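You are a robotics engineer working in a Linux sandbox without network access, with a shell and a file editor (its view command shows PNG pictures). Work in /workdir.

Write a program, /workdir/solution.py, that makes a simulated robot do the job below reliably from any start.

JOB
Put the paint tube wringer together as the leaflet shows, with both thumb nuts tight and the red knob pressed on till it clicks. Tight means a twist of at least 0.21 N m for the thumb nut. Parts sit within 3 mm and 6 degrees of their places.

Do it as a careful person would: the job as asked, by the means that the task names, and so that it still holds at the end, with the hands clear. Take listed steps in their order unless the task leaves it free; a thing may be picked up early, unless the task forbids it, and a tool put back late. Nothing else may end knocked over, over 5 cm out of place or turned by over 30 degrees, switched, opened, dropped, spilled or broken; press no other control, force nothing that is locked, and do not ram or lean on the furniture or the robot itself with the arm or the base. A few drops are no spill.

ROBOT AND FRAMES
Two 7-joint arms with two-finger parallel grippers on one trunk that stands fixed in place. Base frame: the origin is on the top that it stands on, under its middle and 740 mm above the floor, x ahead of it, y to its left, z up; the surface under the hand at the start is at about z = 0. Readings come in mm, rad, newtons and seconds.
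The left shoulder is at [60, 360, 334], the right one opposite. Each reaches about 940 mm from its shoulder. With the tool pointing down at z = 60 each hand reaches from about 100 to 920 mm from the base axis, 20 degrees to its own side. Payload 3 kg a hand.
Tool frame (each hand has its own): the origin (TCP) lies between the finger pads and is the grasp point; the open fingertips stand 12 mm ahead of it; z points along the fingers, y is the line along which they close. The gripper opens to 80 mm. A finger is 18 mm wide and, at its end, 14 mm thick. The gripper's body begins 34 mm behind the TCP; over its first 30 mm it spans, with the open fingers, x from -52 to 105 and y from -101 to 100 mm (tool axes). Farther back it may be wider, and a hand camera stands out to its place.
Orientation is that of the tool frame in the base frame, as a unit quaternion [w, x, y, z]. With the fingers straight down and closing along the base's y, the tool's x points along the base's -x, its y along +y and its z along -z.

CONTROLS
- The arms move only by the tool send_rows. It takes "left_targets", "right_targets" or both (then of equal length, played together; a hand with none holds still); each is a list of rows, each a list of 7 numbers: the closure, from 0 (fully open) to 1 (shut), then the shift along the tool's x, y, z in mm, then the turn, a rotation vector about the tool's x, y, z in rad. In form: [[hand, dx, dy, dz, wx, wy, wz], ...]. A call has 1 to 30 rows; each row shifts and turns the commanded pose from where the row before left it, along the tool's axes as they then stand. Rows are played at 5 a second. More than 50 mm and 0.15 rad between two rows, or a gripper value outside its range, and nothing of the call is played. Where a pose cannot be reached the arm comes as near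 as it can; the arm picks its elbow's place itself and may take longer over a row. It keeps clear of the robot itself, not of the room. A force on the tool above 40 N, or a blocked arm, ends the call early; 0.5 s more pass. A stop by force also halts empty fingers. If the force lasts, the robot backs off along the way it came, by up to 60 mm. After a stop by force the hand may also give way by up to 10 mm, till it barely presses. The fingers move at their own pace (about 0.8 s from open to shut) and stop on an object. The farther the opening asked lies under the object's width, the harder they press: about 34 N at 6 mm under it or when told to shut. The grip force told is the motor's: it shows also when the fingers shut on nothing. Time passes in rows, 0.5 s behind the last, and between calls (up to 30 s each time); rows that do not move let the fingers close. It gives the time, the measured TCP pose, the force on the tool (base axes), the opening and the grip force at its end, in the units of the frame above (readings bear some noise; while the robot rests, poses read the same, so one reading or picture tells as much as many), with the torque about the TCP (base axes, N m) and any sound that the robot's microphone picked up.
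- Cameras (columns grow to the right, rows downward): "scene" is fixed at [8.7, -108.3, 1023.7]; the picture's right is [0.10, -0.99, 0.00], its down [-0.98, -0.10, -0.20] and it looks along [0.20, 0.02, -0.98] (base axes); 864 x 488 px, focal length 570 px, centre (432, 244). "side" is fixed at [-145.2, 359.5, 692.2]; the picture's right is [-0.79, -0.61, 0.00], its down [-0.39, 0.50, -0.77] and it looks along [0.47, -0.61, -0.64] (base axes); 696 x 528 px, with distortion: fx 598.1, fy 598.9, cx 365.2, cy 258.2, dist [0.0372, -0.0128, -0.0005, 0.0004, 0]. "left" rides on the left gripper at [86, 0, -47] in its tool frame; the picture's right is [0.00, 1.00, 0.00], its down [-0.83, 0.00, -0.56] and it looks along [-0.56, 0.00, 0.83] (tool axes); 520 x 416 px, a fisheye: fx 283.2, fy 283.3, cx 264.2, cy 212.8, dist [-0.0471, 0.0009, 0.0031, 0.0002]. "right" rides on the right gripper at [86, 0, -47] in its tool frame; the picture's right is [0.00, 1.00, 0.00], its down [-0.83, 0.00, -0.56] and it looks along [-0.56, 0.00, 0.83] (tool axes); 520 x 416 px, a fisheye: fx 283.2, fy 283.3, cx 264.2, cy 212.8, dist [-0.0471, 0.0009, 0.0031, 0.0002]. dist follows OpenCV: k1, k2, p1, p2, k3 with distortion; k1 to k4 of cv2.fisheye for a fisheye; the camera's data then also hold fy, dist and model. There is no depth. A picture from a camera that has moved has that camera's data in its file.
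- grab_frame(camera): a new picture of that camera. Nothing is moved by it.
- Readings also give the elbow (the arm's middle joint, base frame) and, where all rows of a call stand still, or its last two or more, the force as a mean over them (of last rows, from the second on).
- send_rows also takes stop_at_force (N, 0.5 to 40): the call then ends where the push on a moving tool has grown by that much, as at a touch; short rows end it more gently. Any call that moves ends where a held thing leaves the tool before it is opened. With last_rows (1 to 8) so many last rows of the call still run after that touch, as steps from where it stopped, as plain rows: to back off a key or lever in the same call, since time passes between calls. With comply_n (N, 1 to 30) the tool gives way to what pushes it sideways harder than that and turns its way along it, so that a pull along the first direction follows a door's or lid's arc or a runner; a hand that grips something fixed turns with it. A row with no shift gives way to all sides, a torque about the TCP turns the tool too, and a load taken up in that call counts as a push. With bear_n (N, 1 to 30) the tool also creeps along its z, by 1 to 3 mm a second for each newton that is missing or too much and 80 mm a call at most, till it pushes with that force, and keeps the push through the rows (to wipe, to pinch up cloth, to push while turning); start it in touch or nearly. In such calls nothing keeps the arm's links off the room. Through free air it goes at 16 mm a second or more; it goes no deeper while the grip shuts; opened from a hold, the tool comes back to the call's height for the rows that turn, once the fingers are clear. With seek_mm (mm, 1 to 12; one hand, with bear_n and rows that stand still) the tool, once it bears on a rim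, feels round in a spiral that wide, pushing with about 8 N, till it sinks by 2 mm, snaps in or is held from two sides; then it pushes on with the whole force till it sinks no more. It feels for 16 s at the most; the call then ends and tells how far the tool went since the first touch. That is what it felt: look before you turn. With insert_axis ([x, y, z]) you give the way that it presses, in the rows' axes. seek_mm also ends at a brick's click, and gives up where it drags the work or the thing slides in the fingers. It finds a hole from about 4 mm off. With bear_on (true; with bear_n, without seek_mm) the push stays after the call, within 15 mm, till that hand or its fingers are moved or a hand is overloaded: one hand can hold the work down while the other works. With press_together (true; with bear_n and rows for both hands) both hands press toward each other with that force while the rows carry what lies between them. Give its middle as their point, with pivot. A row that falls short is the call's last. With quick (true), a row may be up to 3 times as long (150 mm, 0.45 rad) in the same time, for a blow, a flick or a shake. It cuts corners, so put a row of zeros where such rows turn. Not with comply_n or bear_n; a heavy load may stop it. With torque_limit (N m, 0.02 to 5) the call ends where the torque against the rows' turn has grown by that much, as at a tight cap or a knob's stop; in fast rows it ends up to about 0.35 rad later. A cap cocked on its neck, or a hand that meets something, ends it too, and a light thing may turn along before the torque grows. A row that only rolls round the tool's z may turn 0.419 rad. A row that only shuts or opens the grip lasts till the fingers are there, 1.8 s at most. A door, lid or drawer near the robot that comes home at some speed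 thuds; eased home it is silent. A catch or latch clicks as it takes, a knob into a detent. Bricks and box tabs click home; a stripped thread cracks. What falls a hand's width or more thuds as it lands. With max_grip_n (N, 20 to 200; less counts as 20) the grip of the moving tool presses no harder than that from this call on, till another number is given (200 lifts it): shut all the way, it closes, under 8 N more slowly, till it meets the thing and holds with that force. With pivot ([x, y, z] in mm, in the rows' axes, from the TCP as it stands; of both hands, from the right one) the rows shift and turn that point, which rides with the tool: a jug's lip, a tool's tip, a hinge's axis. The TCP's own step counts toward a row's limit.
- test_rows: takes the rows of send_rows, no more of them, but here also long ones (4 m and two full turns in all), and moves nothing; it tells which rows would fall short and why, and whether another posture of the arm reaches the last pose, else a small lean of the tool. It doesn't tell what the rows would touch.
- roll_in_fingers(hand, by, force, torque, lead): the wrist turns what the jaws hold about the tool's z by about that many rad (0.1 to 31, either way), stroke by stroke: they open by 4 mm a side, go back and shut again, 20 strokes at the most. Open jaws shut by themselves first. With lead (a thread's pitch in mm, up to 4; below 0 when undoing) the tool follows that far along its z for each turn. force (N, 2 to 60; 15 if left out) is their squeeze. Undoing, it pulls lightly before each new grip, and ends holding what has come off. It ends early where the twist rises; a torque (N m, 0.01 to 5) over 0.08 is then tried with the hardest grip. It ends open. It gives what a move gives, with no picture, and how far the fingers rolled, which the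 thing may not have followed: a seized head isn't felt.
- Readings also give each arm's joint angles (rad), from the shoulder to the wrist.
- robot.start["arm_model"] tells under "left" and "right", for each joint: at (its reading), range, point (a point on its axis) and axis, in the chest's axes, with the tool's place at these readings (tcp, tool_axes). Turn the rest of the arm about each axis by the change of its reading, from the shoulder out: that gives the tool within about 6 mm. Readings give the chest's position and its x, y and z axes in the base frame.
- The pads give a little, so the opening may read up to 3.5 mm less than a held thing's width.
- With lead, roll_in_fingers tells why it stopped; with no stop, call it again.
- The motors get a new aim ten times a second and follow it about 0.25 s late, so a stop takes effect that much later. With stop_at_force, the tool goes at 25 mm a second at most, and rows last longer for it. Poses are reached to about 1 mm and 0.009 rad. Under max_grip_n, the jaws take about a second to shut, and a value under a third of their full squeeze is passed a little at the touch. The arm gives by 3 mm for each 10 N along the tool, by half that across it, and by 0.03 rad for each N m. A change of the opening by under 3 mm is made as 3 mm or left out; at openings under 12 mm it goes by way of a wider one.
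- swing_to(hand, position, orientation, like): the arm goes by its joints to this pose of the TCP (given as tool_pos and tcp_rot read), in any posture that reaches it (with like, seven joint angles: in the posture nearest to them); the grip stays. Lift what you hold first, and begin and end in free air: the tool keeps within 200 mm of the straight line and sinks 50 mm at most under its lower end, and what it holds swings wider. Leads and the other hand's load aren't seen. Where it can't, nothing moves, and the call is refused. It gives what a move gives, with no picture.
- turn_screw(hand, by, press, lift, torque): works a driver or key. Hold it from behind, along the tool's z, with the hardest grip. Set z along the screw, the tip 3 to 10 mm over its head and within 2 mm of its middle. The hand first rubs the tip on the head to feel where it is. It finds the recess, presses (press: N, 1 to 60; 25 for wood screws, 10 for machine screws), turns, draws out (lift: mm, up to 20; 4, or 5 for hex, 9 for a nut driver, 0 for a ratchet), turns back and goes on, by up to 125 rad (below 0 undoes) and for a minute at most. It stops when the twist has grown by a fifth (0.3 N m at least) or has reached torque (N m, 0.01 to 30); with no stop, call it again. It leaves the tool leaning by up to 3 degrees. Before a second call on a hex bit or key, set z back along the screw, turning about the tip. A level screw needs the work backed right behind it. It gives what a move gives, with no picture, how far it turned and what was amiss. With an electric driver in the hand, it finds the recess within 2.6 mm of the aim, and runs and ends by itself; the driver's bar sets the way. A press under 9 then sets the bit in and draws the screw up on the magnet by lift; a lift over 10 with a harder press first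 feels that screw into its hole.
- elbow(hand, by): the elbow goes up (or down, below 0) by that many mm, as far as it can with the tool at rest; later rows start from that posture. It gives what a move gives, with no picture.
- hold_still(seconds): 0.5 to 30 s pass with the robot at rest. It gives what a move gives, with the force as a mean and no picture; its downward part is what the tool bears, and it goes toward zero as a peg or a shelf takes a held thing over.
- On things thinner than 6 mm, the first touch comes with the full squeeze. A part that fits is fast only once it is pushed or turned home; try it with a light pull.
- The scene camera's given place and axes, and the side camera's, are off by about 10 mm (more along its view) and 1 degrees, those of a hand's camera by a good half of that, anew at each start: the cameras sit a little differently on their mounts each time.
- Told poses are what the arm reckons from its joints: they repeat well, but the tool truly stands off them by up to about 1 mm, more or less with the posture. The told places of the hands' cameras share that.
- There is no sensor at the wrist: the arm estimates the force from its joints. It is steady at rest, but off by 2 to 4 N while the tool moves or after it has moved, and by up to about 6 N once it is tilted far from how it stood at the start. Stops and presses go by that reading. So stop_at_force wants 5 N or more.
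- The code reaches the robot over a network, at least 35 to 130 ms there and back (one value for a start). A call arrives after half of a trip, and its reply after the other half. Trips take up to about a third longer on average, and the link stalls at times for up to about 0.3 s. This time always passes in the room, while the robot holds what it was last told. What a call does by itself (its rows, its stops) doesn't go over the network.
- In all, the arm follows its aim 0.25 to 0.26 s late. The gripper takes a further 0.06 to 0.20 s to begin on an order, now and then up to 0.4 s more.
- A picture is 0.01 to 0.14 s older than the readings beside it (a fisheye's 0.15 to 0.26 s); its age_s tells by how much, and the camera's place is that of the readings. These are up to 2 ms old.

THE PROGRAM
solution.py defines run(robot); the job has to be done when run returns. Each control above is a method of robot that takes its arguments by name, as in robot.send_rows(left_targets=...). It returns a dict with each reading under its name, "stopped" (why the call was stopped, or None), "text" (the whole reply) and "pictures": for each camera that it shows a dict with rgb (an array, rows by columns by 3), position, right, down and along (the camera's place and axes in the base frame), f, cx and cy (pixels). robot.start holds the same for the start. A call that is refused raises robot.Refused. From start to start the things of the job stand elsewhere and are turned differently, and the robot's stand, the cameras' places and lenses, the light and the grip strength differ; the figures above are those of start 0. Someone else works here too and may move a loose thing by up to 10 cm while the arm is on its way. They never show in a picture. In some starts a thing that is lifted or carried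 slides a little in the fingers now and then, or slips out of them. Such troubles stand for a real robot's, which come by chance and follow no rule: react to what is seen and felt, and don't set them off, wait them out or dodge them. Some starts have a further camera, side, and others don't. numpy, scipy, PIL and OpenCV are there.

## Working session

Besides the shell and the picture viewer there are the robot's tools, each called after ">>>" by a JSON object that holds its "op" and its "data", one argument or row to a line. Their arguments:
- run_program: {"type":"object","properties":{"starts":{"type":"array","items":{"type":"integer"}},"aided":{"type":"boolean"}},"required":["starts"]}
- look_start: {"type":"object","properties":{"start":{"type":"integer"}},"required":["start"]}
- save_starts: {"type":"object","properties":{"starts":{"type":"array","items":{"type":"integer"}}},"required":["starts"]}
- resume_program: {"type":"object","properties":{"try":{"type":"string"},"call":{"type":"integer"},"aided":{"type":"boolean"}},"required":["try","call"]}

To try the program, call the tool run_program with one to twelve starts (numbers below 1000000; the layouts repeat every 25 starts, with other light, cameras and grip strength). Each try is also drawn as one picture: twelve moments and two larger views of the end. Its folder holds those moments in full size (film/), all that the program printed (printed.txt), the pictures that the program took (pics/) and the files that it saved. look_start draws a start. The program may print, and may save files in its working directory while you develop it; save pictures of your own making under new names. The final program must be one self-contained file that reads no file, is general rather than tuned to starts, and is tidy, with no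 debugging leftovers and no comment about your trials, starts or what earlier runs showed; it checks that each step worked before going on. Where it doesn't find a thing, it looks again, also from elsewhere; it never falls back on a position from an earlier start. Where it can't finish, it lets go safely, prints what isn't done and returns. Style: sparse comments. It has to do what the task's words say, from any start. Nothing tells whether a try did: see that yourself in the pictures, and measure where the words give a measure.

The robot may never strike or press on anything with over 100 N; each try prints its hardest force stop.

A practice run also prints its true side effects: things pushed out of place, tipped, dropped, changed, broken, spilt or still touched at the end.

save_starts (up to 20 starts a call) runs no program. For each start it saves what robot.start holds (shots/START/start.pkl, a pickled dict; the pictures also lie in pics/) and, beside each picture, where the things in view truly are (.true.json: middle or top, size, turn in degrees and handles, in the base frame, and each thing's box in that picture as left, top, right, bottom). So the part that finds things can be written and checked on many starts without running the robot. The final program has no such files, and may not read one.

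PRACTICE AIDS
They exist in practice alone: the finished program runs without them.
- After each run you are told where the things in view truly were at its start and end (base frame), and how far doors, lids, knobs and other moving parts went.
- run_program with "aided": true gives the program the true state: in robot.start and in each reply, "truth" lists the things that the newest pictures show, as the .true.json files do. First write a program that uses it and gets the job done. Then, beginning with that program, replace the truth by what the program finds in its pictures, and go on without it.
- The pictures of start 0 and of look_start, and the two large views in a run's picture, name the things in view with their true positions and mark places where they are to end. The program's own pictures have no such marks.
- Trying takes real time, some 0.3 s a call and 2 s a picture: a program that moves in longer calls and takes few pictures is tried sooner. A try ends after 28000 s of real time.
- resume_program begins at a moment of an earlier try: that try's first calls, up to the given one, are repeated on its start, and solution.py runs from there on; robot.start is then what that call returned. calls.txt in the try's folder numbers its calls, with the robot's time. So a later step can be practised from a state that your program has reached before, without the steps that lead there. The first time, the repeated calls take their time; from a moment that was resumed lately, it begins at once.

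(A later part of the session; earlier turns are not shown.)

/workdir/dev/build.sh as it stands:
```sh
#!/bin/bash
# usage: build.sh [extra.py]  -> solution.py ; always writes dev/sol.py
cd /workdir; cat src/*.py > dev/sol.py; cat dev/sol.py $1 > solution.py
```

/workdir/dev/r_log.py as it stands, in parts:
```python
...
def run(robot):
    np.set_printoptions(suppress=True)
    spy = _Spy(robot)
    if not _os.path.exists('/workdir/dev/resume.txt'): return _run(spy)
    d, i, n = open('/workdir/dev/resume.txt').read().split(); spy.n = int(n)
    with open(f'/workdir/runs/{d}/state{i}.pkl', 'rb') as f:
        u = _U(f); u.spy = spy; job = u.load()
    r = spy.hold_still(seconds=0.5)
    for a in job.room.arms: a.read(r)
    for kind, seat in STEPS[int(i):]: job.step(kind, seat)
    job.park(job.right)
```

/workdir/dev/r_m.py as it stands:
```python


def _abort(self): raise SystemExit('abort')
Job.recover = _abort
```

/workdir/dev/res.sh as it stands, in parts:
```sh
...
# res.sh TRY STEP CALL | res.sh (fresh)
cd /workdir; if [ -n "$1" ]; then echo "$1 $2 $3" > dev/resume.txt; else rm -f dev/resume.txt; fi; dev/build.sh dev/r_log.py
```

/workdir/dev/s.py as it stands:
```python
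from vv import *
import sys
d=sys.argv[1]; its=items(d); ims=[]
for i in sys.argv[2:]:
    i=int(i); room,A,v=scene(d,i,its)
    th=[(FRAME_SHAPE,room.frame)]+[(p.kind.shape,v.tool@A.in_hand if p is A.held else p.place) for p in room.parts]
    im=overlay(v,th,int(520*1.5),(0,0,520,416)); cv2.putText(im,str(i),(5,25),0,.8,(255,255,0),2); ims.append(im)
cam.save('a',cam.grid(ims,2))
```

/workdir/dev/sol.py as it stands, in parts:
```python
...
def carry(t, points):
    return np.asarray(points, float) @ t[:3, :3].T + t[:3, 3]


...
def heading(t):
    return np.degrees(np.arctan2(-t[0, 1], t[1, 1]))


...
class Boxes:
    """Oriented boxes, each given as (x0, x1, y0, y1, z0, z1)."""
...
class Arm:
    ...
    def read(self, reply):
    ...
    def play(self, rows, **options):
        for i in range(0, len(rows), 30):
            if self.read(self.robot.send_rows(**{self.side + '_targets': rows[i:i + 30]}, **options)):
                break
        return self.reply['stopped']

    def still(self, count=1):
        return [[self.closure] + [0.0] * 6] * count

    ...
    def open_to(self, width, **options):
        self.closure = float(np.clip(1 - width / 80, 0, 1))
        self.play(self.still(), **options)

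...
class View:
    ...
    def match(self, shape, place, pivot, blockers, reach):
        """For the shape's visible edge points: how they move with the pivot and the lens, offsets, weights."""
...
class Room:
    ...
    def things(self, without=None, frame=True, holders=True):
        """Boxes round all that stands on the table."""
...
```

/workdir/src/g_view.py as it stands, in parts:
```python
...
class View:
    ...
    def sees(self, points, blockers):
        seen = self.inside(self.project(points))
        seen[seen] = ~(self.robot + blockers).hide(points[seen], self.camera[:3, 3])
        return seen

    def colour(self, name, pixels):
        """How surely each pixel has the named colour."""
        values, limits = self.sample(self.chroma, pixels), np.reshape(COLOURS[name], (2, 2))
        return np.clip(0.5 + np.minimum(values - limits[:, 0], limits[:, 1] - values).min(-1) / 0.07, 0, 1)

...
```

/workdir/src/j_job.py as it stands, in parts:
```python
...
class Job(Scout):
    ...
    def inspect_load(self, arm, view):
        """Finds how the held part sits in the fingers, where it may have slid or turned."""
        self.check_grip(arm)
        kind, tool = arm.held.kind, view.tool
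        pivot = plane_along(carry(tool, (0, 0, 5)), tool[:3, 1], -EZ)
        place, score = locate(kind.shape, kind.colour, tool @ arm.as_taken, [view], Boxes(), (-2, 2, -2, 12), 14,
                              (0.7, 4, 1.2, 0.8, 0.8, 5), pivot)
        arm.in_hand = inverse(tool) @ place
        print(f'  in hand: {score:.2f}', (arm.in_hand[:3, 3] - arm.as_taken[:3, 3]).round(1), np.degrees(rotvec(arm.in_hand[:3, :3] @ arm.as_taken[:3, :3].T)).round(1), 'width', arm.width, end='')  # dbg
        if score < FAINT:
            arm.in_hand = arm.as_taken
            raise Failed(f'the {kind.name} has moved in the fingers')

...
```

```bash
cd /workdir; cat > dev/l.py <<'E'
import sys,re
d,a,b=sys.argv[1:4]; L=open(f'/workdir/runs/{d}/log.txt').read().split('\n'); on=False
for l in L:
    m=re.match(r'(\d+) ',l)
    if m: on=int(a)<=int(m[1])<=int(b)
    if not on: continue
    l=re.sub(r'(\.\d{3})\d+',r'\1',l).replace('right_','').replace('left_','L_')
    l=re.sub(r'\| (elbow|joint angles|L_elbow|L_joint angles)[^|]*','',l)
    print(l[:14]+'..'+l[-110:] if m and len(l)>130 else l[:700])
E
python dev/l.py 020_start20 748 760; cd dev;  python s.py 020_start20 1 2 3 4
```

```text
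748 send_rows {'targets': [[1.0, 0.380, 0.077, 0.812, -0.007, -0.003, -0.000], [1.0, 0.0, 0.0, 0.0, 0.0, 0.0, 0.0]]} 
    clock: 1294.1 | tool_pos: [327.0, -205.8, 128.8] | tcp_rot: [0.002, 0.867, -0.498, -0.006] | wrist_force: [0.3, -0.7, 1.5] | moment: [-0.02, 0.05, 0.03] | gripper_width: 27.1 | finger_force: 29.9 | right joints allow a turn about the tool's z of: [4.538, -1.92]
749 send_rows {'targets': [[1.0, -0.464, -0.063, -0.383, 0.001, 0.005, -0.000], [1.0, 0.0, 0.0, 0.0, 0.0, 0.0, 0.0]]} 
    clock: 1295.1 | tool_pos: [327.0, -205.8, 128.8] | tcp_rot: [0.004, 0.867, -0.498, -0.002] | wrist_force: [-0.4, 0.1, 1.7] | moment: [-0.08, -0.06, 0.02] | gripper_width: 27.1 | finger_force: 30.9 | right joints allow a turn about the tool's z of: [4.363, -2.618]
750 send_rows {'targets': [[1.0, -0.461, -0.063, -0.387, 0.001, -0.003, -0.000], [1.0, 0.0, 0.0, 0.0, 0.0, 0.0, 0.0]]} 
    clock: 1296.1 | tool_pos: [326.1, -204.6, 129.6] | tcp_rot: [0.002, 0.867, -0.498, -0.006] | wrist_force: [1.6, -0.6, 1.1] | moment: [0.02, 0.12, 0.06] | gripper_width: 27.1 | finger_force: 30.2 | right joints allow a turn about the tool's z of: [4.538, -2.618]
751 send_rows ..0, 0.183, -0.056, 2.567, 0.000, 0.000, -3.879e-05], [1.0, 0.0, 0.0, 0.0, 0.0, 0.0, 0.0]], 'stop_at_force': 6} 
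    clock: 1297.7 | tool_pos: [326.8, -204.8, 120.6] | tcp_rot: [0.003, 0.867, -0.498, -0.004] | wrist_force: [0.5, -0.6, 0.5] | moment: [-0.02, 0.1, 0.09] | gripper_width: 27.1 | finger_force: 29.8 | right joints allow a turn about the tool's z of: [4.538, -1.92] | stopped in row 5 (right hand): the force on the tool changed by as much as was asked; the commanded pose now lies on the row's line, as far along as the tool got
752 roll_in_fingers {'hand': 'right', 'by': 31, 'lead': 1.0, 'torque': 0.35} 
    clock: 1361.3 | tool_pos: [326.9, -205.2, 117.7] | tcp_rot: [-0.006, 0.866, 0.499, 0.002] | wrist_force: [0.5, 0.0, 0.3] | mean force: [0.68, -0.27, 0.22] | moment: [0.04, -0.05, 0.13] | gripper_width: 42.2 | finger_force: 0.0 | fingers rolled: 19.897 | strokes: 7
753 roll_in_fingers {'hand': 'right', 'by': 31, 'lead': 1.0, 'torque': 0.35} 
    clock: 1422.4 | tool_pos: [326.8, -205.3, 115.6] | tcp_rot: [0.0, 0.823, 0.568, 0.006] | wrist_force: [0.0, -1.3, 0.1] | mean force: [0.18, -1.13, -0.53] | moment: [0.15, 0.02, 0.1] | gripper_width: 42.2 | finger_force: 0.1 | fingers rolled: 15.533 | strokes: 6
754 roll_in_fingers {'hand': 'right', 'by': 31, 'lead': 1.0, 'torque': 0.35} 
    clock: 1454.8 | tool_pos: [326.9, -205.2, 114.9] | tcp_rot: [0.002, 0.256, 0.967, 0.004] | wrist_force: [0.2, -1.1, 0.0] | mean force: [0.37, -1.12, -0.03] | moment: [0.09, 0.06, 0.02] | gripper_width: 42.2 | finger_force: 0.1 | fingers rolled: 2.356 | strokes: 4 | stopped: the twist at the wrist rose to the torque asked for
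755 send_rows {'targets': [[0.385, 0.0, 0.0, 0.0, 0.0, 0.0, 0.0]]} 
    clock: 1455.8 | tool_pos: [326.9, -205.2, 114.9] | tcp_rot: [0.002, 0.256, 0.967, 0.004] | wrist_force: [0.3, -1.2, 0.0] | mean force: [0.29, -1.12, -0.05] | moment: [0.08, 0.06, 0.02] | gripper_width: 49.2 | finger_force: 0.0 | right joints allow a turn about the tool's z of: [1.745, -5.236]
756 send_rows {'targets': [[0.385, 0.0, 0.0, 0.0, 0.0, 0.0, 0.0], [0.385, 0.0, 0.0, 0.0, 0.0, 0.0, 0.0]]} 
    clock: 1456.8 | tool_pos: [326.9, -205.2, 114.9] | tcp_rot: [0.002, 0.256, 0.967, 0.004] | wrist_force: [0.3, -1.2, -0.2] | mean force: [0.31, -1.12, -0.02] | moment: [0.09, 0.06, 0.02] | gripper_width: 49.2 | finger_force: 0.0 | right joints allow a turn about the tool's z of: [1.745, -5.236]
757 send_rows ..8658315, -0.000, 0.000, -0.087], [0.385, -0.033, 0.020, -0.489, -0.000, 0.000, -0.087]], 'stop_at_force': 15} 
    clock: 1463.3 | tool_pos: [326.6, -205.2, 129.7] | tcp_rot: [0.001, 0.868, -0.497, -0.006] | wrist_force: [-0.2, -1.6, 0.0] | moment: [0.11, -0.05, 0.07] | gripper_width: 49.2 | finger_force: 0.1 | right joints allow a turn about the tool's z of: [4.363, -2.618]
758 send_rows {'targets': [[0.385, 0.0, 0.0, 0.0, 0.0, 0.0, 0.0]], 'stop_at_force': 15} 
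    clock: 1464.1 | tool_pos: [326.6, -205.3, 129.7] | tcp_rot: [0.002, 0.867, -0.498, -0.007] | wrist_force: [0.0, -1.6, -0.3] | mean force: [-0.06, -1.51, -0.2] | moment: [0.11, -0.04, 0.07] | gripper_width: 49.2 | finger_force: 0.1 | right joints allow a turn about the tool's z of: [4.363, -2.618]
759 send_rows ..0.205, -0.035, -6.699, 0.000, 0.005, 2.400e-05], [0.385, 0.0, 0.0, 0.0, 0.0, 0.0, 0.0]], 'stop_at_force': 15} 
    clock: 1465.4 | tool_pos: [326.4, -205.2, 142.7] | tcp_rot: [0.004, 0.867, -0.498, -0.002] | wrist_force: [-0.5, -0.9, -0.9] | moment: [-0.03, -0.02, 0.09] | gripper_width: 49.2 | finger_force: 0.0 | right joints allow a turn about the tool's z of: [4.363, -2.793]
760 hold_still {'seconds': 0.5} 
    clock: 1466.5 | tool_pos: [326.4, -205.2, 142.7] | tcp_rot: [0.004, 0.867, -0.498, -0.002] | wrist_force: [-0.4, -0.9, -1.0] | mean force: [-0.4, -0.85, -0.9] | moment: [-0.02, -0.02, 0.09] | gripper_width: 49.2 | finger_force: 0.0 
```

View /workdir/out/a.png

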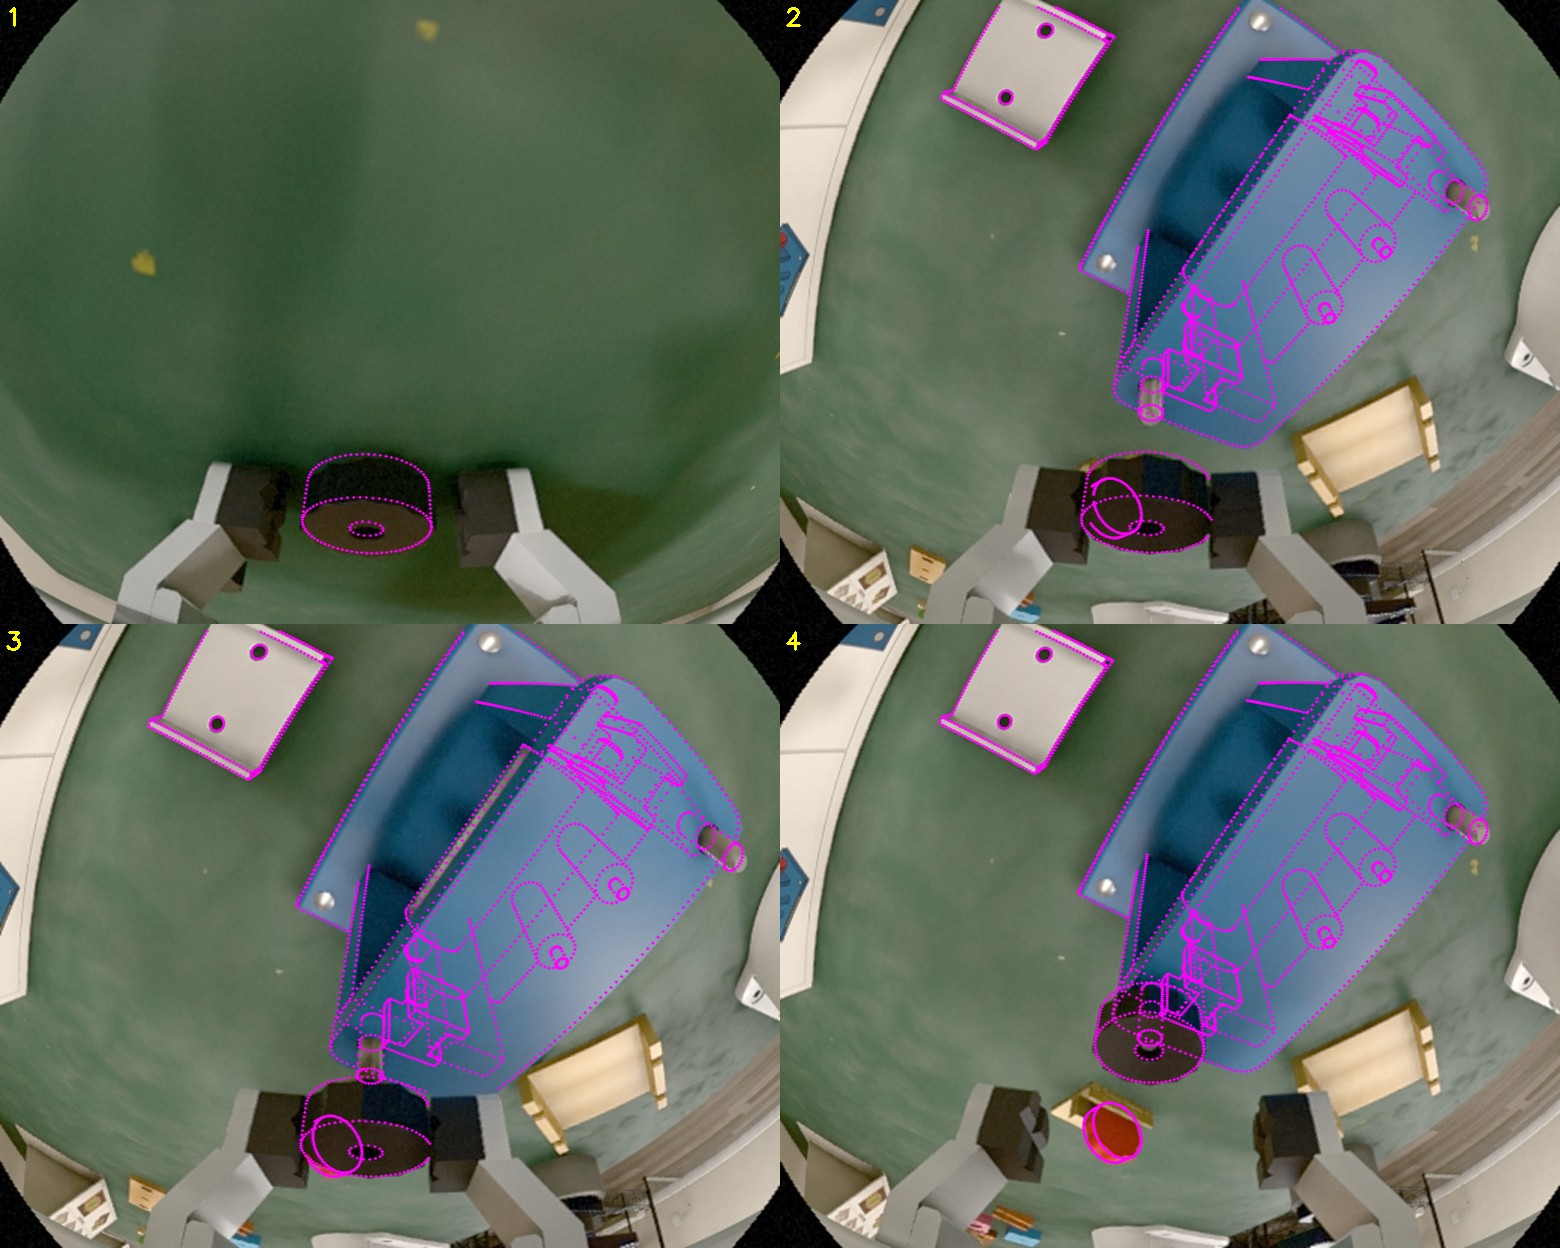

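```bash
cd /workdir; cat > dev/r_t.py <<'E'


def run(robot):
    np.set_printoptions(suppress=True)
    arm = Arm(robot, 'right')
    def show(t):
        arm.read(robot.hold_still(seconds=0.6)); r = arm.reply
        print(t, 'yaw %.3f' % np.radians(heading(arm.tool)), r['right_moment'], r['right_wrist_force'], arm.width, r.get('right_finger_force'))
    show('open')
    arm.open_to(0); show('shut')
    for w in [0.02] * 8 + [-0.02] * 16:
        arm.play([[1, 0, 0, 0, 0, 0, w]] + arm.still()); show(w)
        if abs(arm.reply['right_moment'][2]) > 0.75: print('enough')
    print(arm.reply['text'][-500:])
E
dev/build.sh dev/r_t.py; grep -n "roll_in" runs/020_start20/calls.txt
```

```text
752:752 1361.3 s roll_in_fingers
753:753 1422.4 s roll_in_fingers
754:754 1454.8 s roll_in_fingers
```

>>> {"op": "resume_program", "data": {
  "try": "020_start20",
  "call": 754,
  "aided": true
}}

```text
start 20: the program ran to its end; ended at 1523 s after 51 calls; force stops 0; side effects: tw nut1 is still touched; picture: runs/021_start20/film.png
truly, at the start (base frame, mm): long axle roller middle [133.0, -167.0, 24.0], turned -27.0 degrees; short axle roller middle [87.0, -133.0, 24.0], turned -27.0 degrees; brass pressure block middle [239.0, -562.0, 9.0], turned -129.0 degrees; brass pressure block middle [282.0, -523.0, 9.0], turned 65.0 degrees; bridge plate middle [316.0, -434.0, 4.0], turned -82.0 degrees; tube guide middle [420.0, -252.0, 8.0], turned -94.0 degrees; thumb nut middle [160.0, -561.0, 8.0], turned -29.0 degrees; thumb nut middle [117.0, -624.0, 8.0], turned -155.0 degrees; red hand knob middle [263.0, -11.0, 29.0], turned 76.0 degrees; wringer leaflet middle [594.0, -209.0, 133.0], turned -99.0 degrees; wheel chock middle [266.0, 2.0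, 12.0], turned -104.0 degrees
truly, at the end (base frame, mm): long axle roller middle [310.0, -260.0, 44.0], turned 0.0 degrees; short axle roller middle [311.0, -250.0, 68.0], turned 0.0 degrees; bridge plate middle [310.0, -250.0, 95.0], turned -90.0 degrees; tube guide middle [420.0, -252.0, 8.0], turned -94.0 degrees; thumb nut middle [327.0, -205.0, 106.0], turned 154.0 degrees; thumb nut middle [117.0, -624.0, 8.0], turned -155.0 degrees; red hand knob middle [263.0, -11.0, 29.0], turned 76.0 degrees; wheel chock middle [266.0, 2.0, 12.0], turned -104.0 degrees; roller cradle middle [112.0, -146.0, 14.0], turned -117.0 degrees; wringer leaflet middle [594.0, -209.0, 133.0], turned -99.0 degrees; pink mold half middle [306.0, 508.0, 13.0], turned -87.0 degrees; mold board middle [310.0, 680.0, 45.0], turned -90.0 degrees; blue mold half middle [216.0, 508.0, 10.0], turned -87.0 degrees; pressure plate middle [399.0, 455.0, 5.0], turned -92.0 degrees; wooden wedge middle [255.0, 428.0, 8.0], turned -87.0 degrees
open yaw 0.190 [0.08, 0.03, 0.12] [-0.5, -1.2, 0.7] 42.2 0.2
shut yaw 0.188 [0.37, 0.07, -0.07] [-0.1, -0.9, 1.0] 27.4 30.5
0.02 yaw 0.170 [0.33, 0.24, 0.02] [1.0, -1.1, 1.0] 27.4 30.5
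0.02 yaw 0.150 [0.06, 0.12, 0.13] [0.3, -1.5, 0.7] 27.1 30.4
0.02 yaw 0.132 [-0.13, -0.01, 0.11] [-0.5, -0.7, 0.7] 27.1 30.4
0.02 yaw 0.114 [-0.23, -0.01, 0.15] [0.7, -1.6, 0.8] 27.1 29.9
0.02 yaw 0.094 [-0.25, -0.16, 0.18] [-1.2, 0.0, 0.0] 27.1 29.9
0.02 yaw 0.076 [-0.27, -0.12, 0.19] [-0.8, 0.6, 0.5] 27.1 29.9
0.02 yaw 0.058 [0.13, -0.02, 0.1] [-1.1, -0.2, 0.3] 27.1 30.1
0.02 yaw 0.034 [-0.12, 0.06, 0.3] [-0.4, -2.4, 2.0] 27.1 30.2
-0.02 yaw 0.050 [-0.14, -0.19, -0.03] [-2.2, -1.0, 1.4] 27.1 30.4
-0.02 yaw 0.066 [0.13, -0.04, -0.12] [-2.5, -0.6, 1.0] 27.1 30.4
-0.02 yaw 0.088 [0.37, 0.0, -0.1] [-0.4, 0.1, 1.2] 27.1 30.1
-0.02 yaw 0.108 [-0.17, -0.18, -0.04] [-0.8, 0.9, 0.9] 27.1 29.8
-0.02 yaw 0.130 [-0.05, -0.1, -0.15] [0.2, 0.1, 0.1] 27.1 30.3
-0.02 yaw 0.148 [-0.09, -0.02, 0.01] [-0.6, -1.2, 0.3] 27.1 30.0
-0.02 yaw 0.170 [-0.08, -0.1, -0.03] [-0.6, 0.1, 0.2] 27.1 30.2
-0.02 yaw 0.188 [0.27, -0.03, -0.14] [-1.0, -0.4, 0.1] 27.1 30.1
-0.02 yaw 0.210 [0.04, -0.13, 0.09] [-0.6, -0.5, -0.1] 27.1 30.2
-0.02 yaw 0.229 [-0.11, 0.0, 0.14] [0.8, -1.6, 0.4] 27.1 30.1
-0.02 yaw 0.253 [0.12, -0.04, 0.17] [0.1, -1.6, 0.4] 27.1 30.6
-0.02 yaw 0.269 [-0.15, 0.05, 0.19] [0.8, -0.9, 0.3] 27.1 30.0
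-0.02 yaw 0.287 [0.09, 0.13, 0.04] [-0.1, -0.6, 0.2] 27.1 30.0
-0.02 yaw 0.311 [-0.09, 0.07, 0.14] [0.6, -1.1, -0.1] 27.1 30.1
-0.02 yaw 0.327 [-0.05, 0.07, 0.18] [0.7, -1.5, -0.9] 27.1 29.8
-0.02 yaw 0.350 [-0.18, 0.16, 0.11] [1.1, 1.2, 0.6] 27.1 30.4
0.182, 1.388, 0.183]
left_elbow: [-98.9, 324.1, 617.0]
right_tool_pos: [327.0, -205.2, 115.1]
right_tcp_rot: [0.009, -0.174, 0.985, 0.002]
right_wrist_force: [1.1, 1.2, 0.6]
right_mean force: [1.29, 0.79, 0.68]
right_moment: [-0.18, 0.16, 0.11]
right_gripper_width: 27.1
right_finger_force: 30.4
right_joint angles: [0.258, -0.202, 0.335, 3.019, 0.211, 0.302, 0.038]
right_elbow: [65.0, -330.0, 658.9]
chest position: [-0.1, 0.0, 334.0]
chest axes: [[1.0, 0.0, 0.0], [0.0, 1.0, 0.0], [0.0, 0.0, 1.0]]
```

```bash
cd /workdir; cat > dev/r_t.py <<'E'


def run(robot):
    np.set_printoptions(suppress=True)
    arm = Arm(robot, 'right')
    def nut():
        return [t['yaw'] for t in robot.grab_frame(camera='right')['truth'] if t['name'] == 'thumb nut' and t['centre'][2] > 90]
    def go(ws, see):
        out = []
        for k, w in enumerate(ws):
            arm.play([[arm.closure, 0, 0, 0, 0, 0, w]] + arm.still()); r = arm.reply
            snd = [l for l in r['text'].split('\n') if 'sound' in l or 'heard' in l]
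            out.append('%.1f:%.2f/%.1f%s%s' % (heading(arm.tool), r['right_moment'][2], arm.width, nut() if see and k % see == see - 1 else '', snd or ''))
        print(' '.join(out))
    arm.closure = 1 - 42 / 80
    print(nut())
    go([0.02] * 8, 0); go([-0.02] * 8, 0)
    arm.open_to(0); print('shut', nut(), arm.width)
    go([0.02] * 36, 2)
    go([-0.02] * 30, 3)
E
dev/build.sh dev/r_t.py
```

```text
(no output)
```

>>> {"op": "resume_program", "data": {
  "try": "020_start20",
  "call": 754,
  "aided": true
}}

```text
start 20: the program ran to its end; ended at 1551 s after 113 calls; force stops 0; side effects: tw nut1 is still touched; picture: runs/022_start20/film.png
truly, at the start (base frame, mm): long axle roller middle [133.0, -167.0, 24.0], turned -27.0 degrees; short axle roller middle [87.0, -133.0, 24.0], turned -27.0 degrees; brass pressure block middle [239.0, -562.0, 9.0], turned -129.0 degrees; brass pressure block middle [282.0, -523.0, 9.0], turned 65.0 degrees; bridge plate middle [316.0, -434.0, 4.0], turned -82.0 degrees; tube guide middle [420.0, -252.0, 8.0], turned -94.0 degrees; thumb nut middle [160.0, -561.0, 8.0], turned -29.0 degrees; thumb nut middle [117.0, -624.0, 8.0], turned -155.0 degrees; red hand knob middle [263.0, -11.0, 29.0], turned 76.0 degrees; wringer leaflet middle [594.0, -209.0, 133.0], turned -99.0 degrees; wheel chock middle [266.0, 2.0, 12.0], turned -104.0 degrees
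truly, at the end (base frame, mm): long axle roller middle [310.0, -260.0, 44.0], turned 0.0 degrees; short axle roller middle [311.0, -250.0, 68.0], turned 0.0 degrees; bridge plate middle [310.0, -250.0, 95.0], turned -90.0 degrees; tube guide middle [420.0, -252.0, 8.0], turned -94.0 degrees; thumb nut middle [327.0, -205.0, 106.0], turned 137.0 degrees; thumb nut middle [117.0, -624.0, 8.0], turned -155.0 degrees; red hand knob middle [263.0, -11.0, 29.0], turned 76.0 degrees; wheel chock middle [266.0, 2.0, 12.0], turned -104.0 degrees; roller cradle middle [112.0, -146.0, 14.0], turned -117.0 degrees; wringer leaflet middle [594.0, -209.0, 133.0], turned -99.0 degrees; pink mold half middle [306.0, 508.0, 13.0], turned -87.0 degrees; mold board middle [310.0, 680.0, 45.0], turned -90.0 degrees; blue mold half middle [216.0, 508.0, 10.0], turned -87.0 degrees; pressure plate middle [399.0, 455.0, 5.0], turned -92.0 degrees; wooden wedge middle [255.0, 428.0, 8.0], turned -87.0 degrees
[140.0]
9.9:0.08/42.2 8.6:0.07/42.2 7.6:0.09/42.2 6.7:0.09/42.2 5.3:0.04/42.2 4.2:0.09/42.2 2.9:0.20/42.2 1.9:0.08/42.2
2.9:0.08/42.2 4.0:0.15/42.2 4.9:0.07/42.2 6.3:0.08/42.2 7.3:0.05/42.2 8.7:0.07/42.2 9.6:0.06/42.2 11.0:0.05/42.2
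shut [140.0] 27.4
9.9:0.06/27.4 8.8:0.04/27.1[140.0] 7.8:0.12/27.1 6.8:0.18/27.1[140.0] 5.4:0.24/27.1 4.7:0.11/27.1[140.0] 3.6:0.47/27.1 2.2:0.49/27.1[139.0] 1.0:0.33/27.1 0.0:0.25/27.1[137.0] -1.3:0.24/27.1 -2.4:0.32/27.1[135.0] -3.4:0.44/27.1 -4.5:0.35/27.1[133.0] -5.5:0.36/27.1 -6.6:0.55/27.1[132.0] -7.7:0.46/27.1 -9.2:0.44/27.4[131.0] -10.3:0.43/27.4 -11.5:0.42/27.4[131.0] -12.6:0.34/27.7 -13.7:0.28/27.7[130.0] -15.1:0.34/27.7 -16.2:0.37/27.7[130.0] -17.4:0.34/27.7 -18.4:0.30/27.7[130.0] -19.7:0.28/27.7 -21.1:0.36/27.7[129.0] -21.8:0.32/27.7 -23.2:0.38/27.7[129.0] -24.2:0.23/27.7 -25.7:0.22/27.7[129.0] -26.7:0.22/27.7 -28.0:0.16/27.7[129.0] -29.0:0.25/27.4 -30.5:0.09/27.4[129.0]
-30.0:-0.30/27.4 -28.8:-0.10/27.4 -27.5:-0.29/27.7[130.0] -26.2:-0.17/27.7 -25.1:-0.16/27.7 -24.0:-0.19/27.7[131.0] -23.0:-0.26/27.7 -21.7:-0.22/27.7 -20.4:-0.15/27.7[131.0] -19.2:-0.02/27.7 -18.2:-0.04/27.7 -16.8:0.01/27.7[132.0] -16.0:0.04/27.7 -14.6:-0.11/27.7 -13.3:0.08/27.7[132.0] -12.4:-0.02/27.7 -11.2:0.12/27.7 -9.8:0.08/27.4[133.0] -8.9:0.06/27.4 -7.5:-0.04/27.4 -6.3:0.04/27.1[133.0] -5.2:0.06/27.1 -4.4:-0.02/27.1 -3.0:-0.03/27.1[133.0] -2.2:-0.04/27.1 -1.1:0.02/27.1 0.2:-0.11/27.1[134.0] 1.4:-0.20/27.1 2.4:-0.02/27.1 3.6:-0.20/27.1[137.0]
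```

```bash
cd /workdir; python - <<'E'
p='dev/r_log.py'; s=open(p).read()
s=s.replace("d, i, n = open('/workdir/dev/resume.txt').read().split(); spy.n = int(n)","d, i, n, *first = open('/workdir/dev/resume.txt').read().split(); spy.n = int(n)")
s=s.replace("STEPS[int(i):]","STEPS[int((first or [i])[0]):]")
open(p,'w').write(s)
E
echo "020_start20 6 761 7" > dev/resume.txt; dev/build.sh "dev/r_log.py dev/r_m.py"
```

```text
(no output)
```

>>> {"op": "resume_program", "data": {
  "try": "020_start20",
  "call": 761,
  "aided": true
}}

```text
start 20: the program crashed; ended at 1512 s after 24 calls; force stops 0; side effects: tw table is still touched; picture: runs/023_start20/film.png
truly, at the start (base frame, mm): long axle roller middle [133.0, -167.0, 24.0], turned -27.0 degrees; short axle roller middle [87.0, -133.0, 24.0], turned -27.0 degrees; brass pressure block middle [239.0, -562.0, 9.0], turned -129.0 degrees; brass pressure block middle [282.0, -523.0, 9.0], turned 65.0 degrees; bridge plate middle [316.0, -434.0, 4.0], turned -82.0 degrees; tube guide middle [420.0, -252.0, 8.0], turned -94.0 degrees; thumb nut middle [160.0, -561.0, 8.0], turned -29.0 degrees; thumb nut middle [117.0, -624.0, 8.0], turned -155.0 degrees; red hand knob middle [263.0, -11.0, 29.0], turned 76.0 degrees; wringer leaflet middle [594.0, -209.0, 133.0], turned -99.0 degrees; wheel chock middle [266.0, 2.0, 12.0], turned -104.0 degrees
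truly, at the end (base frame, mm): long axle roller middle [310.0, -260.0, 44.0], turned 0.0 degrees; short axle roller middle [311.0, -250.0, 68.0], turned 0.0 degrees; brass pressure block middle [310.0, -295.0, 81.0], turned -90.0 degrees; bridge plate middle [310.0, -250.0, 95.0], turned -90.0 degrees; tube guide middle [251.0, -251.0, 69.0], turned -90.0 degrees; thumb nut middle [117.0, -624.0, 8.0], turned -155.0 degrees; red hand knob middle [263.0, -11.0, 29.0], turned 76.0 degrees; wheel chock middle [266.0, 2.0, 12.0], turned -104.0 degrees; wringer leaflet middle [594.0, -209.0, 133.0], turned -99.0 degrees; pink mold half middle [306.0, 508.0, 13.0], turned -87.0 degrees; mold board middle [310.0, 680.0, 45.0], turned -90.0 degrees; blue mold half middle [216.0, 508.0, 10.0], turned -87.0 degrees; pressure plate middle [399.0, 455.0, 5.0], turned -92.0 degrees; wooden wedge middle [255.0, 428.0, 8.0], turned -87.0 degrees
[step 7 call 762] tube guide right direct 5.4 at 1485.4
#0   above: 0.88 [ 0.09 -0.16  0.23 -0.    0.    0.  ]
#1   down: 0.65 [ 0.1   0.31  0.15  0.    0.01 -0.  ]
#2   in hand: 0.47 [-0.1 -0.1 -5.6] [-0.3 13.3  0.2] width 55.4  frame: 0.62 [-0.5 -0.7 -0.2]
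the right hand met something on its way
abort
```

```bash
cd /workdir; python dev/l.py 023_start20 768 790 | cut -c1-330; cd dev;  python s.py 023_start20 0 1 2; cd ..; python -c "
import cv2,glob
a=cv2.imread('out/a.png'); f=sorted(glob.glob('runs/023_start20/pics/*right.png')); print(f[-3:]); b=cv2.imread(f[-1]); b=(255*(b/255.)**.6).astype('uint8'); a[624:,780:]=cv2.resize(b,(780,624)); cv2.imwrite('out/a.png',a)"
```

```text
768 grab_frame {'camera': 'right'} 
    taken
769 send_rows {'targets': [[0.150, -0.014, -0.128, 0.351, 0.000, -0.005, -0.001], [0.150, 0.0, 0.0, 0.0, 0.0, 0.0, 0.0]]} 
    clock: 1487.8 | tool_pos: [409.2, -252.2, 84.1] | tcp_rot: [-0.001, 0.999, -0.037, -0.001] | wrist_force: [0.5, -1.1, 1.2] | moment: [0.04, 0.14, 0.07] | gripper_width: 68.3 | finger_force: 0.1 | right joints allow a turn about the tool's z of: [4.887, -0.873]
770 send_rows {'targets': [[0.150, -0.333, -0.407, -0.946, -0.001, 0.006, -0.001], [0.150, 0.0, 0.0, 0.0, 0.0, 0.0, 0.0]]} 
    clock: 1488.8 | tool_pos: [408.5, -251.2, 85.3] | tcp_rot: [0.0, 0.999, -0.037, 0.005] | wrist_force: [0.6, -0.7, -1.1] | moment: [0.03, 0.08, 0.07] | gripper_width: 68.3 | finger_force: 0.1 | right joints allow a turn about the tool's z of: [4.887, -0.873]
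771 send_rows {'targets': [[0.150, 0.437, 0.539, 0.256, 0.000, -0.005, -0.001], [0.150, 0.0, 0.0, 0.0, 0.0, 0.0, 0.0]]} 
    clock: 1489.8 | tool_pos: [409.2, -251.9, 85.0] | tcp_rot: [0.003, 0.999, -0.032, 0.002] | wrist_force: [0.1, -0.5, -1.9] | moment: [-0.02, -0.1, 0.09] | gripper_width: 68.3 | finger_force: 0.1 | right joints allow a turn about the tool's z of: [4.887, -0.873]
772 send_rows ..0.091, -0.019, 9.992, 0.000, 8.533e-05, 0.001], [0.150, 0.0, 0.0, 0.0, 0.0, 0.0, 0.0]], 'stop_at_force': 8.0} 
    clock: 1493.3 | tool_pos: [408.7, -251.6, 15.2] | tcp_rot: [-0.001, 0.999, -0.039, 0.002] | wrist_force: [0.5, -1.8, 1.0] | moment: [0.09, 0.08, 0.09] | gripper_width: 68.3 | finger_force: 0.1 | right joints allow a turn about the tool's z of: [5.76, -1.745]
773 hold_still {'seconds': 0.5} 
    clock: 1494.4 | tool_pos: [408.7, -251.6, 15.3] | tcp_rot: [-0.001, 0.999, -0.039, 0.002] | wrist_force: [0.8, -1.7, 0.9] | mean force: [0.53, -1.81, 0.9] | moment: [0.08, 0.1, 0.08] | gripper_width: 68.3 | finger_force: 0.1 
774 grab_frame {'camera': 'right'} 
    taken
775 send_rows {'targets': [[1.0, 0.0, 0.0, 0.0, 0.0, 0.0, 0.0]]} 
    clock: 1496.3 | tool_pos: [408.7, -251.7, 15.2] | tcp_rot: [-0.001, 0.999, -0.039, 0.002] | wrist_force: [0.4, -1.7, 1.1] | mean force: [0.5, -1.81, 0.96] | moment: [0.13, 0.09, 0.1] | gripper_width: 55.4 | finger_force: 29.5 | right joints allow a turn about the tool's z of: [5.76, -1.745]
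776 send_rows {'targets': [[1.0, 0.0, 0.0, 0.0, 0.0, 0.0, 0.0], [1.0, 0.0, 0.0, 0.0, 0.0, 0.0, 0.0]]} 
    clock: 1497.3 | tool_pos: [408.6, -251.7, 15.2] | tcp_rot: [-0.001, 0.999, -0.039, 0.002] | wrist_force: [0.4, -1.6, 1.1] | mean force: [0.5, -1.72, 0.99] | moment: [0.07, 0.08, 0.08] | gripper_width: 55.4 | finger_force: 30.5 | right joints allow a turn about the tool's z of: [5.76, -1.745]
777 send_rows .. 0.128, 0.069, -9.970, -0.001, 4.260e-05, -0.002], [1.0, 0.0, 0.0, 0.0, 0.0, 0.0, 0.0]], 'stop_at_force': 15} 
    clock: 1500.8 | tool_pos: [408.8, -251.9, 85.3] | tcp_rot: [0.001, 1.0, -0.031, 0.0] | wrist_force: [-0.4, -1.0, -2.0] | moment: [-0.01, 0.02, 0.07] | gripper_width: 55.4 | finger_force: 30.3 | right joints allow a turn about the tool's z of: [4.887, -0.873]
778 swing_to ation': [-0.143, 0.925, 0.069, 0.344], 'like': [0.406, -0.064, 0.036, 2.474, -0.514, -0.038, -2.323]} 
    clock: 1502.4 | tool_pos: [562.4, -69.5, 331.3] | tcp_rot: [-0.143, 0.924, 0.068, 0.348] | wrist_force: [0.6, -2.3, 2.1] | moment: [0.1, 0.09, 0.29] | gripper_width: 55.4 | finger_force: 30.2 
779 swing_to ntation': [-0.184, 0.949, 0.159, 0.197], 'like': [0.884, -0.099, -0.234, 2.711, -1.547, -0.117, -1.249]} 
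    clock: 1504.6 | tool_pos: [321.4, -16.8, 200.7] | tcp_rot: [-0.181, 0.95, 0.159, 0.199] | wrist_force: [0.8, -0.5, -0.8] | moment: [0.05, 0.0, 0.2] | gripper_width: 55.4 | finger_force: 29.7 
780 swing_to tation': [-0.110, 0.964, 0.241, 0.006], 'like': [1.368, -0.130, -0.506, 2.952, -2.549, -0.197, -0.203]} 
    clock: 1506.7 | tool_pos: [121.0, -157.5, 111.3] | tcp_rot: [-0.111, 0.964, 0.241, 0.006] | wrist_force: [0.4, -0.4, -0.3] | moment: [0.03, 0.06, 0.11] | gripper_width: 55.4 | finger_force: 29.7 
781 swing_to tion': [0.001, 0.999, -0.001, 0.001], 'like': [1.494, 0.151, -1.103, 2.801, -2.677, -0.299, -0.047]} 
    clock: 1508.9 | tool_pos: [238.9, -250.8, 88.3] | tcp_rot: [-0.001, 1.0, 0.001, 0.002] | wrist_force: [-0.8, -0.6, -0.7] | moment: [-0.03, -0.02, 0.07] | gripper_width: 55.4 | finger_force: 30.4 
782 test_rows .., 0.089, 1.688e-19, 7.970e-20, -1.575e-19], [1.0, -0.066, -0.008, 10.999, 1.688e-19, 7.970e-20, -1.575e-19]]} 
    every row is in reach
783 hold_still {'seconds': 0.5} 
    clock: 1510.0 | tool_pos: [238.8, -250.7, 88.5] | tcp_rot: [-0.002, 1.0, 0.0, 0.002] | wrist_force: [-0.7, -0.6, -0.5] | mean force: [-0.64, -0.58, -0.55] | moment: [-0.04, -0.01, 0.07] | gripper_width: 55.4 | finger_force: 30.1 
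784 grab_frame {'camera': 'right'} 
    taken
785 send_rows ..1.0, 2.123, 0.179, 5.254, -0.000, -0.077, 0.000], [1.0, 0.0, 0.0, 0.0, 0.0, 0.0, 0.0]], 'stop_at_force': 8.0} 
    clock: 1511.9 | tool_pos: [241.6, -250.9, 76.8] | tcp_rot: [0.002, 0.996, -0.001, -0.085] | wrist_force: [0.3, -1.2, -0.3] | moment: [0.03, 0.03, 0.05] | gripper_width: 55.4 | finger_force: 30.3 | right joints allow a turn about the tool's z of: [2.618, -3.665] | stopped in row 4 (right hand): the force on the tool changed b

['runs/023_start20/pics/824_right.png', 'runs/023_start20/pics/830_right.png', 'runs/023_start20/pics/841_right.png']
```

View /workdir/out/a.png

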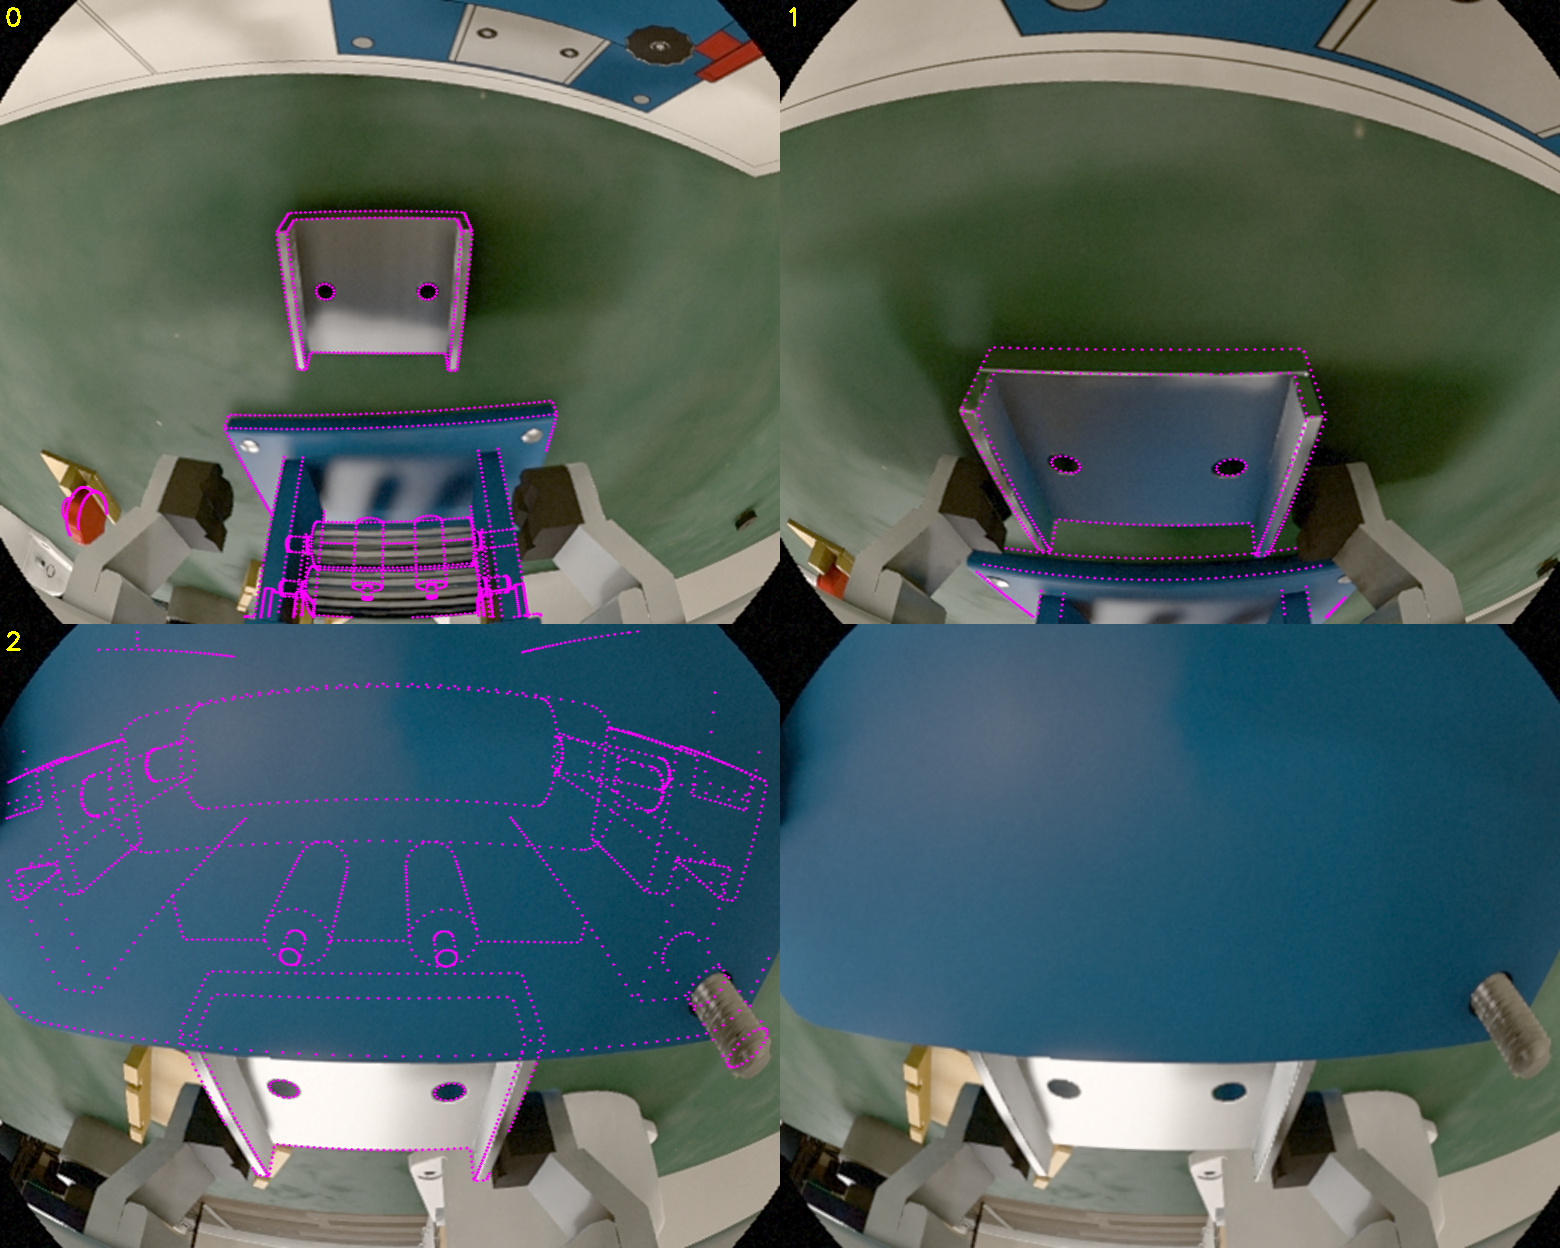

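```bash
cd /workdir; python - <<'E'
p='src/j_job.py'; s=open(p).read()
s=s.replace("[view], Boxes(), (-2, 2, -2, 12), 14,","[view], self.room.things(), (-2, 2, -2, 12), 14,")
open(p,'w').write(s)
E
dev/build.sh "dev/r_log.py dev/r_m.py"
```

```text
(no output)
```

>>> {"op": "resume_program", "data": {
  "try": "020_start20",
  "call": 761,
  "aided": true
}}

```text
start 20: the program crashed; ended at 1515 s after 28 calls; force stops 0; side effects: tw table is still touched; picture: runs/024_start20/film.png
truly, at the start (base frame, mm): long axle roller middle [133.0, -167.0, 24.0], turned -27.0 degrees; short axle roller middle [87.0, -133.0, 24.0], turned -27.0 degrees; brass pressure block middle [239.0, -562.0, 9.0], turned -129.0 degrees; brass pressure block middle [282.0, -523.0, 9.0], turned 65.0 degrees; bridge plate middle [316.0, -434.0, 4.0], turned -82.0 degrees; tube guide middle [420.0, -252.0, 8.0], turned -94.0 degrees; thumb nut middle [160.0, -561.0, 8.0], turned -29.0 degrees; thumb nut middle [117.0, -624.0, 8.0], turned -155.0 degrees; red hand knob middle [263.0, -11.0, 29.0], turned 76.0 degrees; wringer leaflet middle [594.0, -209.0, 133.0], turned -99.0 degrees; wheel chock middle [266.0, 2.0, 12.0], turned -104.0 degrees
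truly, at the end (base frame, mm): bridge plate middle [310.0, -250.0, 95.0], turned -90.0 degrees; thumb nut middle [327.0, -205.0, 106.0], turned 140.0 degrees; thumb nut middle [117.0, -624.0, 8.0], turned -155.0 degrees; red hand knob middle [263.0, -11.0, 29.0], turned 76.0 degrees; roller cradle middle [112.0, -146.0, 14.0], turned -117.0 degrees; wheel chock middle [266.0, 2.0, 12.0], turned -104.0 degrees; wringer leaflet middle [594.0, -209.0, 133.0], turned -99.0 degrees; pink mold half middle [306.0, 508.0, 13.0], turned -87.0 degrees; mold board middle [310.0, 680.0, 45.0], turned -90.0 degrees; blue mold half middle [216.0, 508.0, 10.0], turned -87.0 degrees; pressure plate middle [399.0, 455.0, 5.0], turned -92.0 degrees; wooden wedge middle [255.0, 428.0, 8.0], turned -87.0 degrees
[step 7 call 762] tube guide right direct 5.4 at 1485.3
#0   above: 0.88 [0.06 0.02 0.34 0.   0.   0.  ]
#1   down: 0.67 [-0.03  0.03  0.04  0.    0.    0.  ]
#2   in hand: 0.61 [ 0.9  0.3 -0.6] [-0.4  0.4 -0.1] width 55.4  frame: 0.65 [-0.4 -0.3 -0.1]
#3   in hand: 0.00 [-0.  0.  0.] [ 0. -0.  0.] width 55.4the tube guide has moved in the fingers
abort
```

```bash
cd /workdir; python - <<'E'
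p='src/j_job.py'; s=open(p).read()
s=s.replace("""        kind, tool = arm.held.kind, view.tool
""","""        kind, tool = arm.held.kind, view.tool
        if view.share_seen(kind.shape, tool @ arm.in_hand, self.room.things()) < 0.2:
            return
""")
open(p,'w').write(s)
p='src/g_view.py'; s=open(p).read()
s=s.replace("""    def colour(self, name, pixels):""","""    def share_seen(self, shape, place, blockers):
        return self.sees(carry(place, shape.points[::5]), blockers).mean()

    def colour(self, name, pixels):""")
open(p,'w').write(s)
E
dev/build.sh "dev/r_log.py dev/r_m.py"
```

```text
(no output)
```

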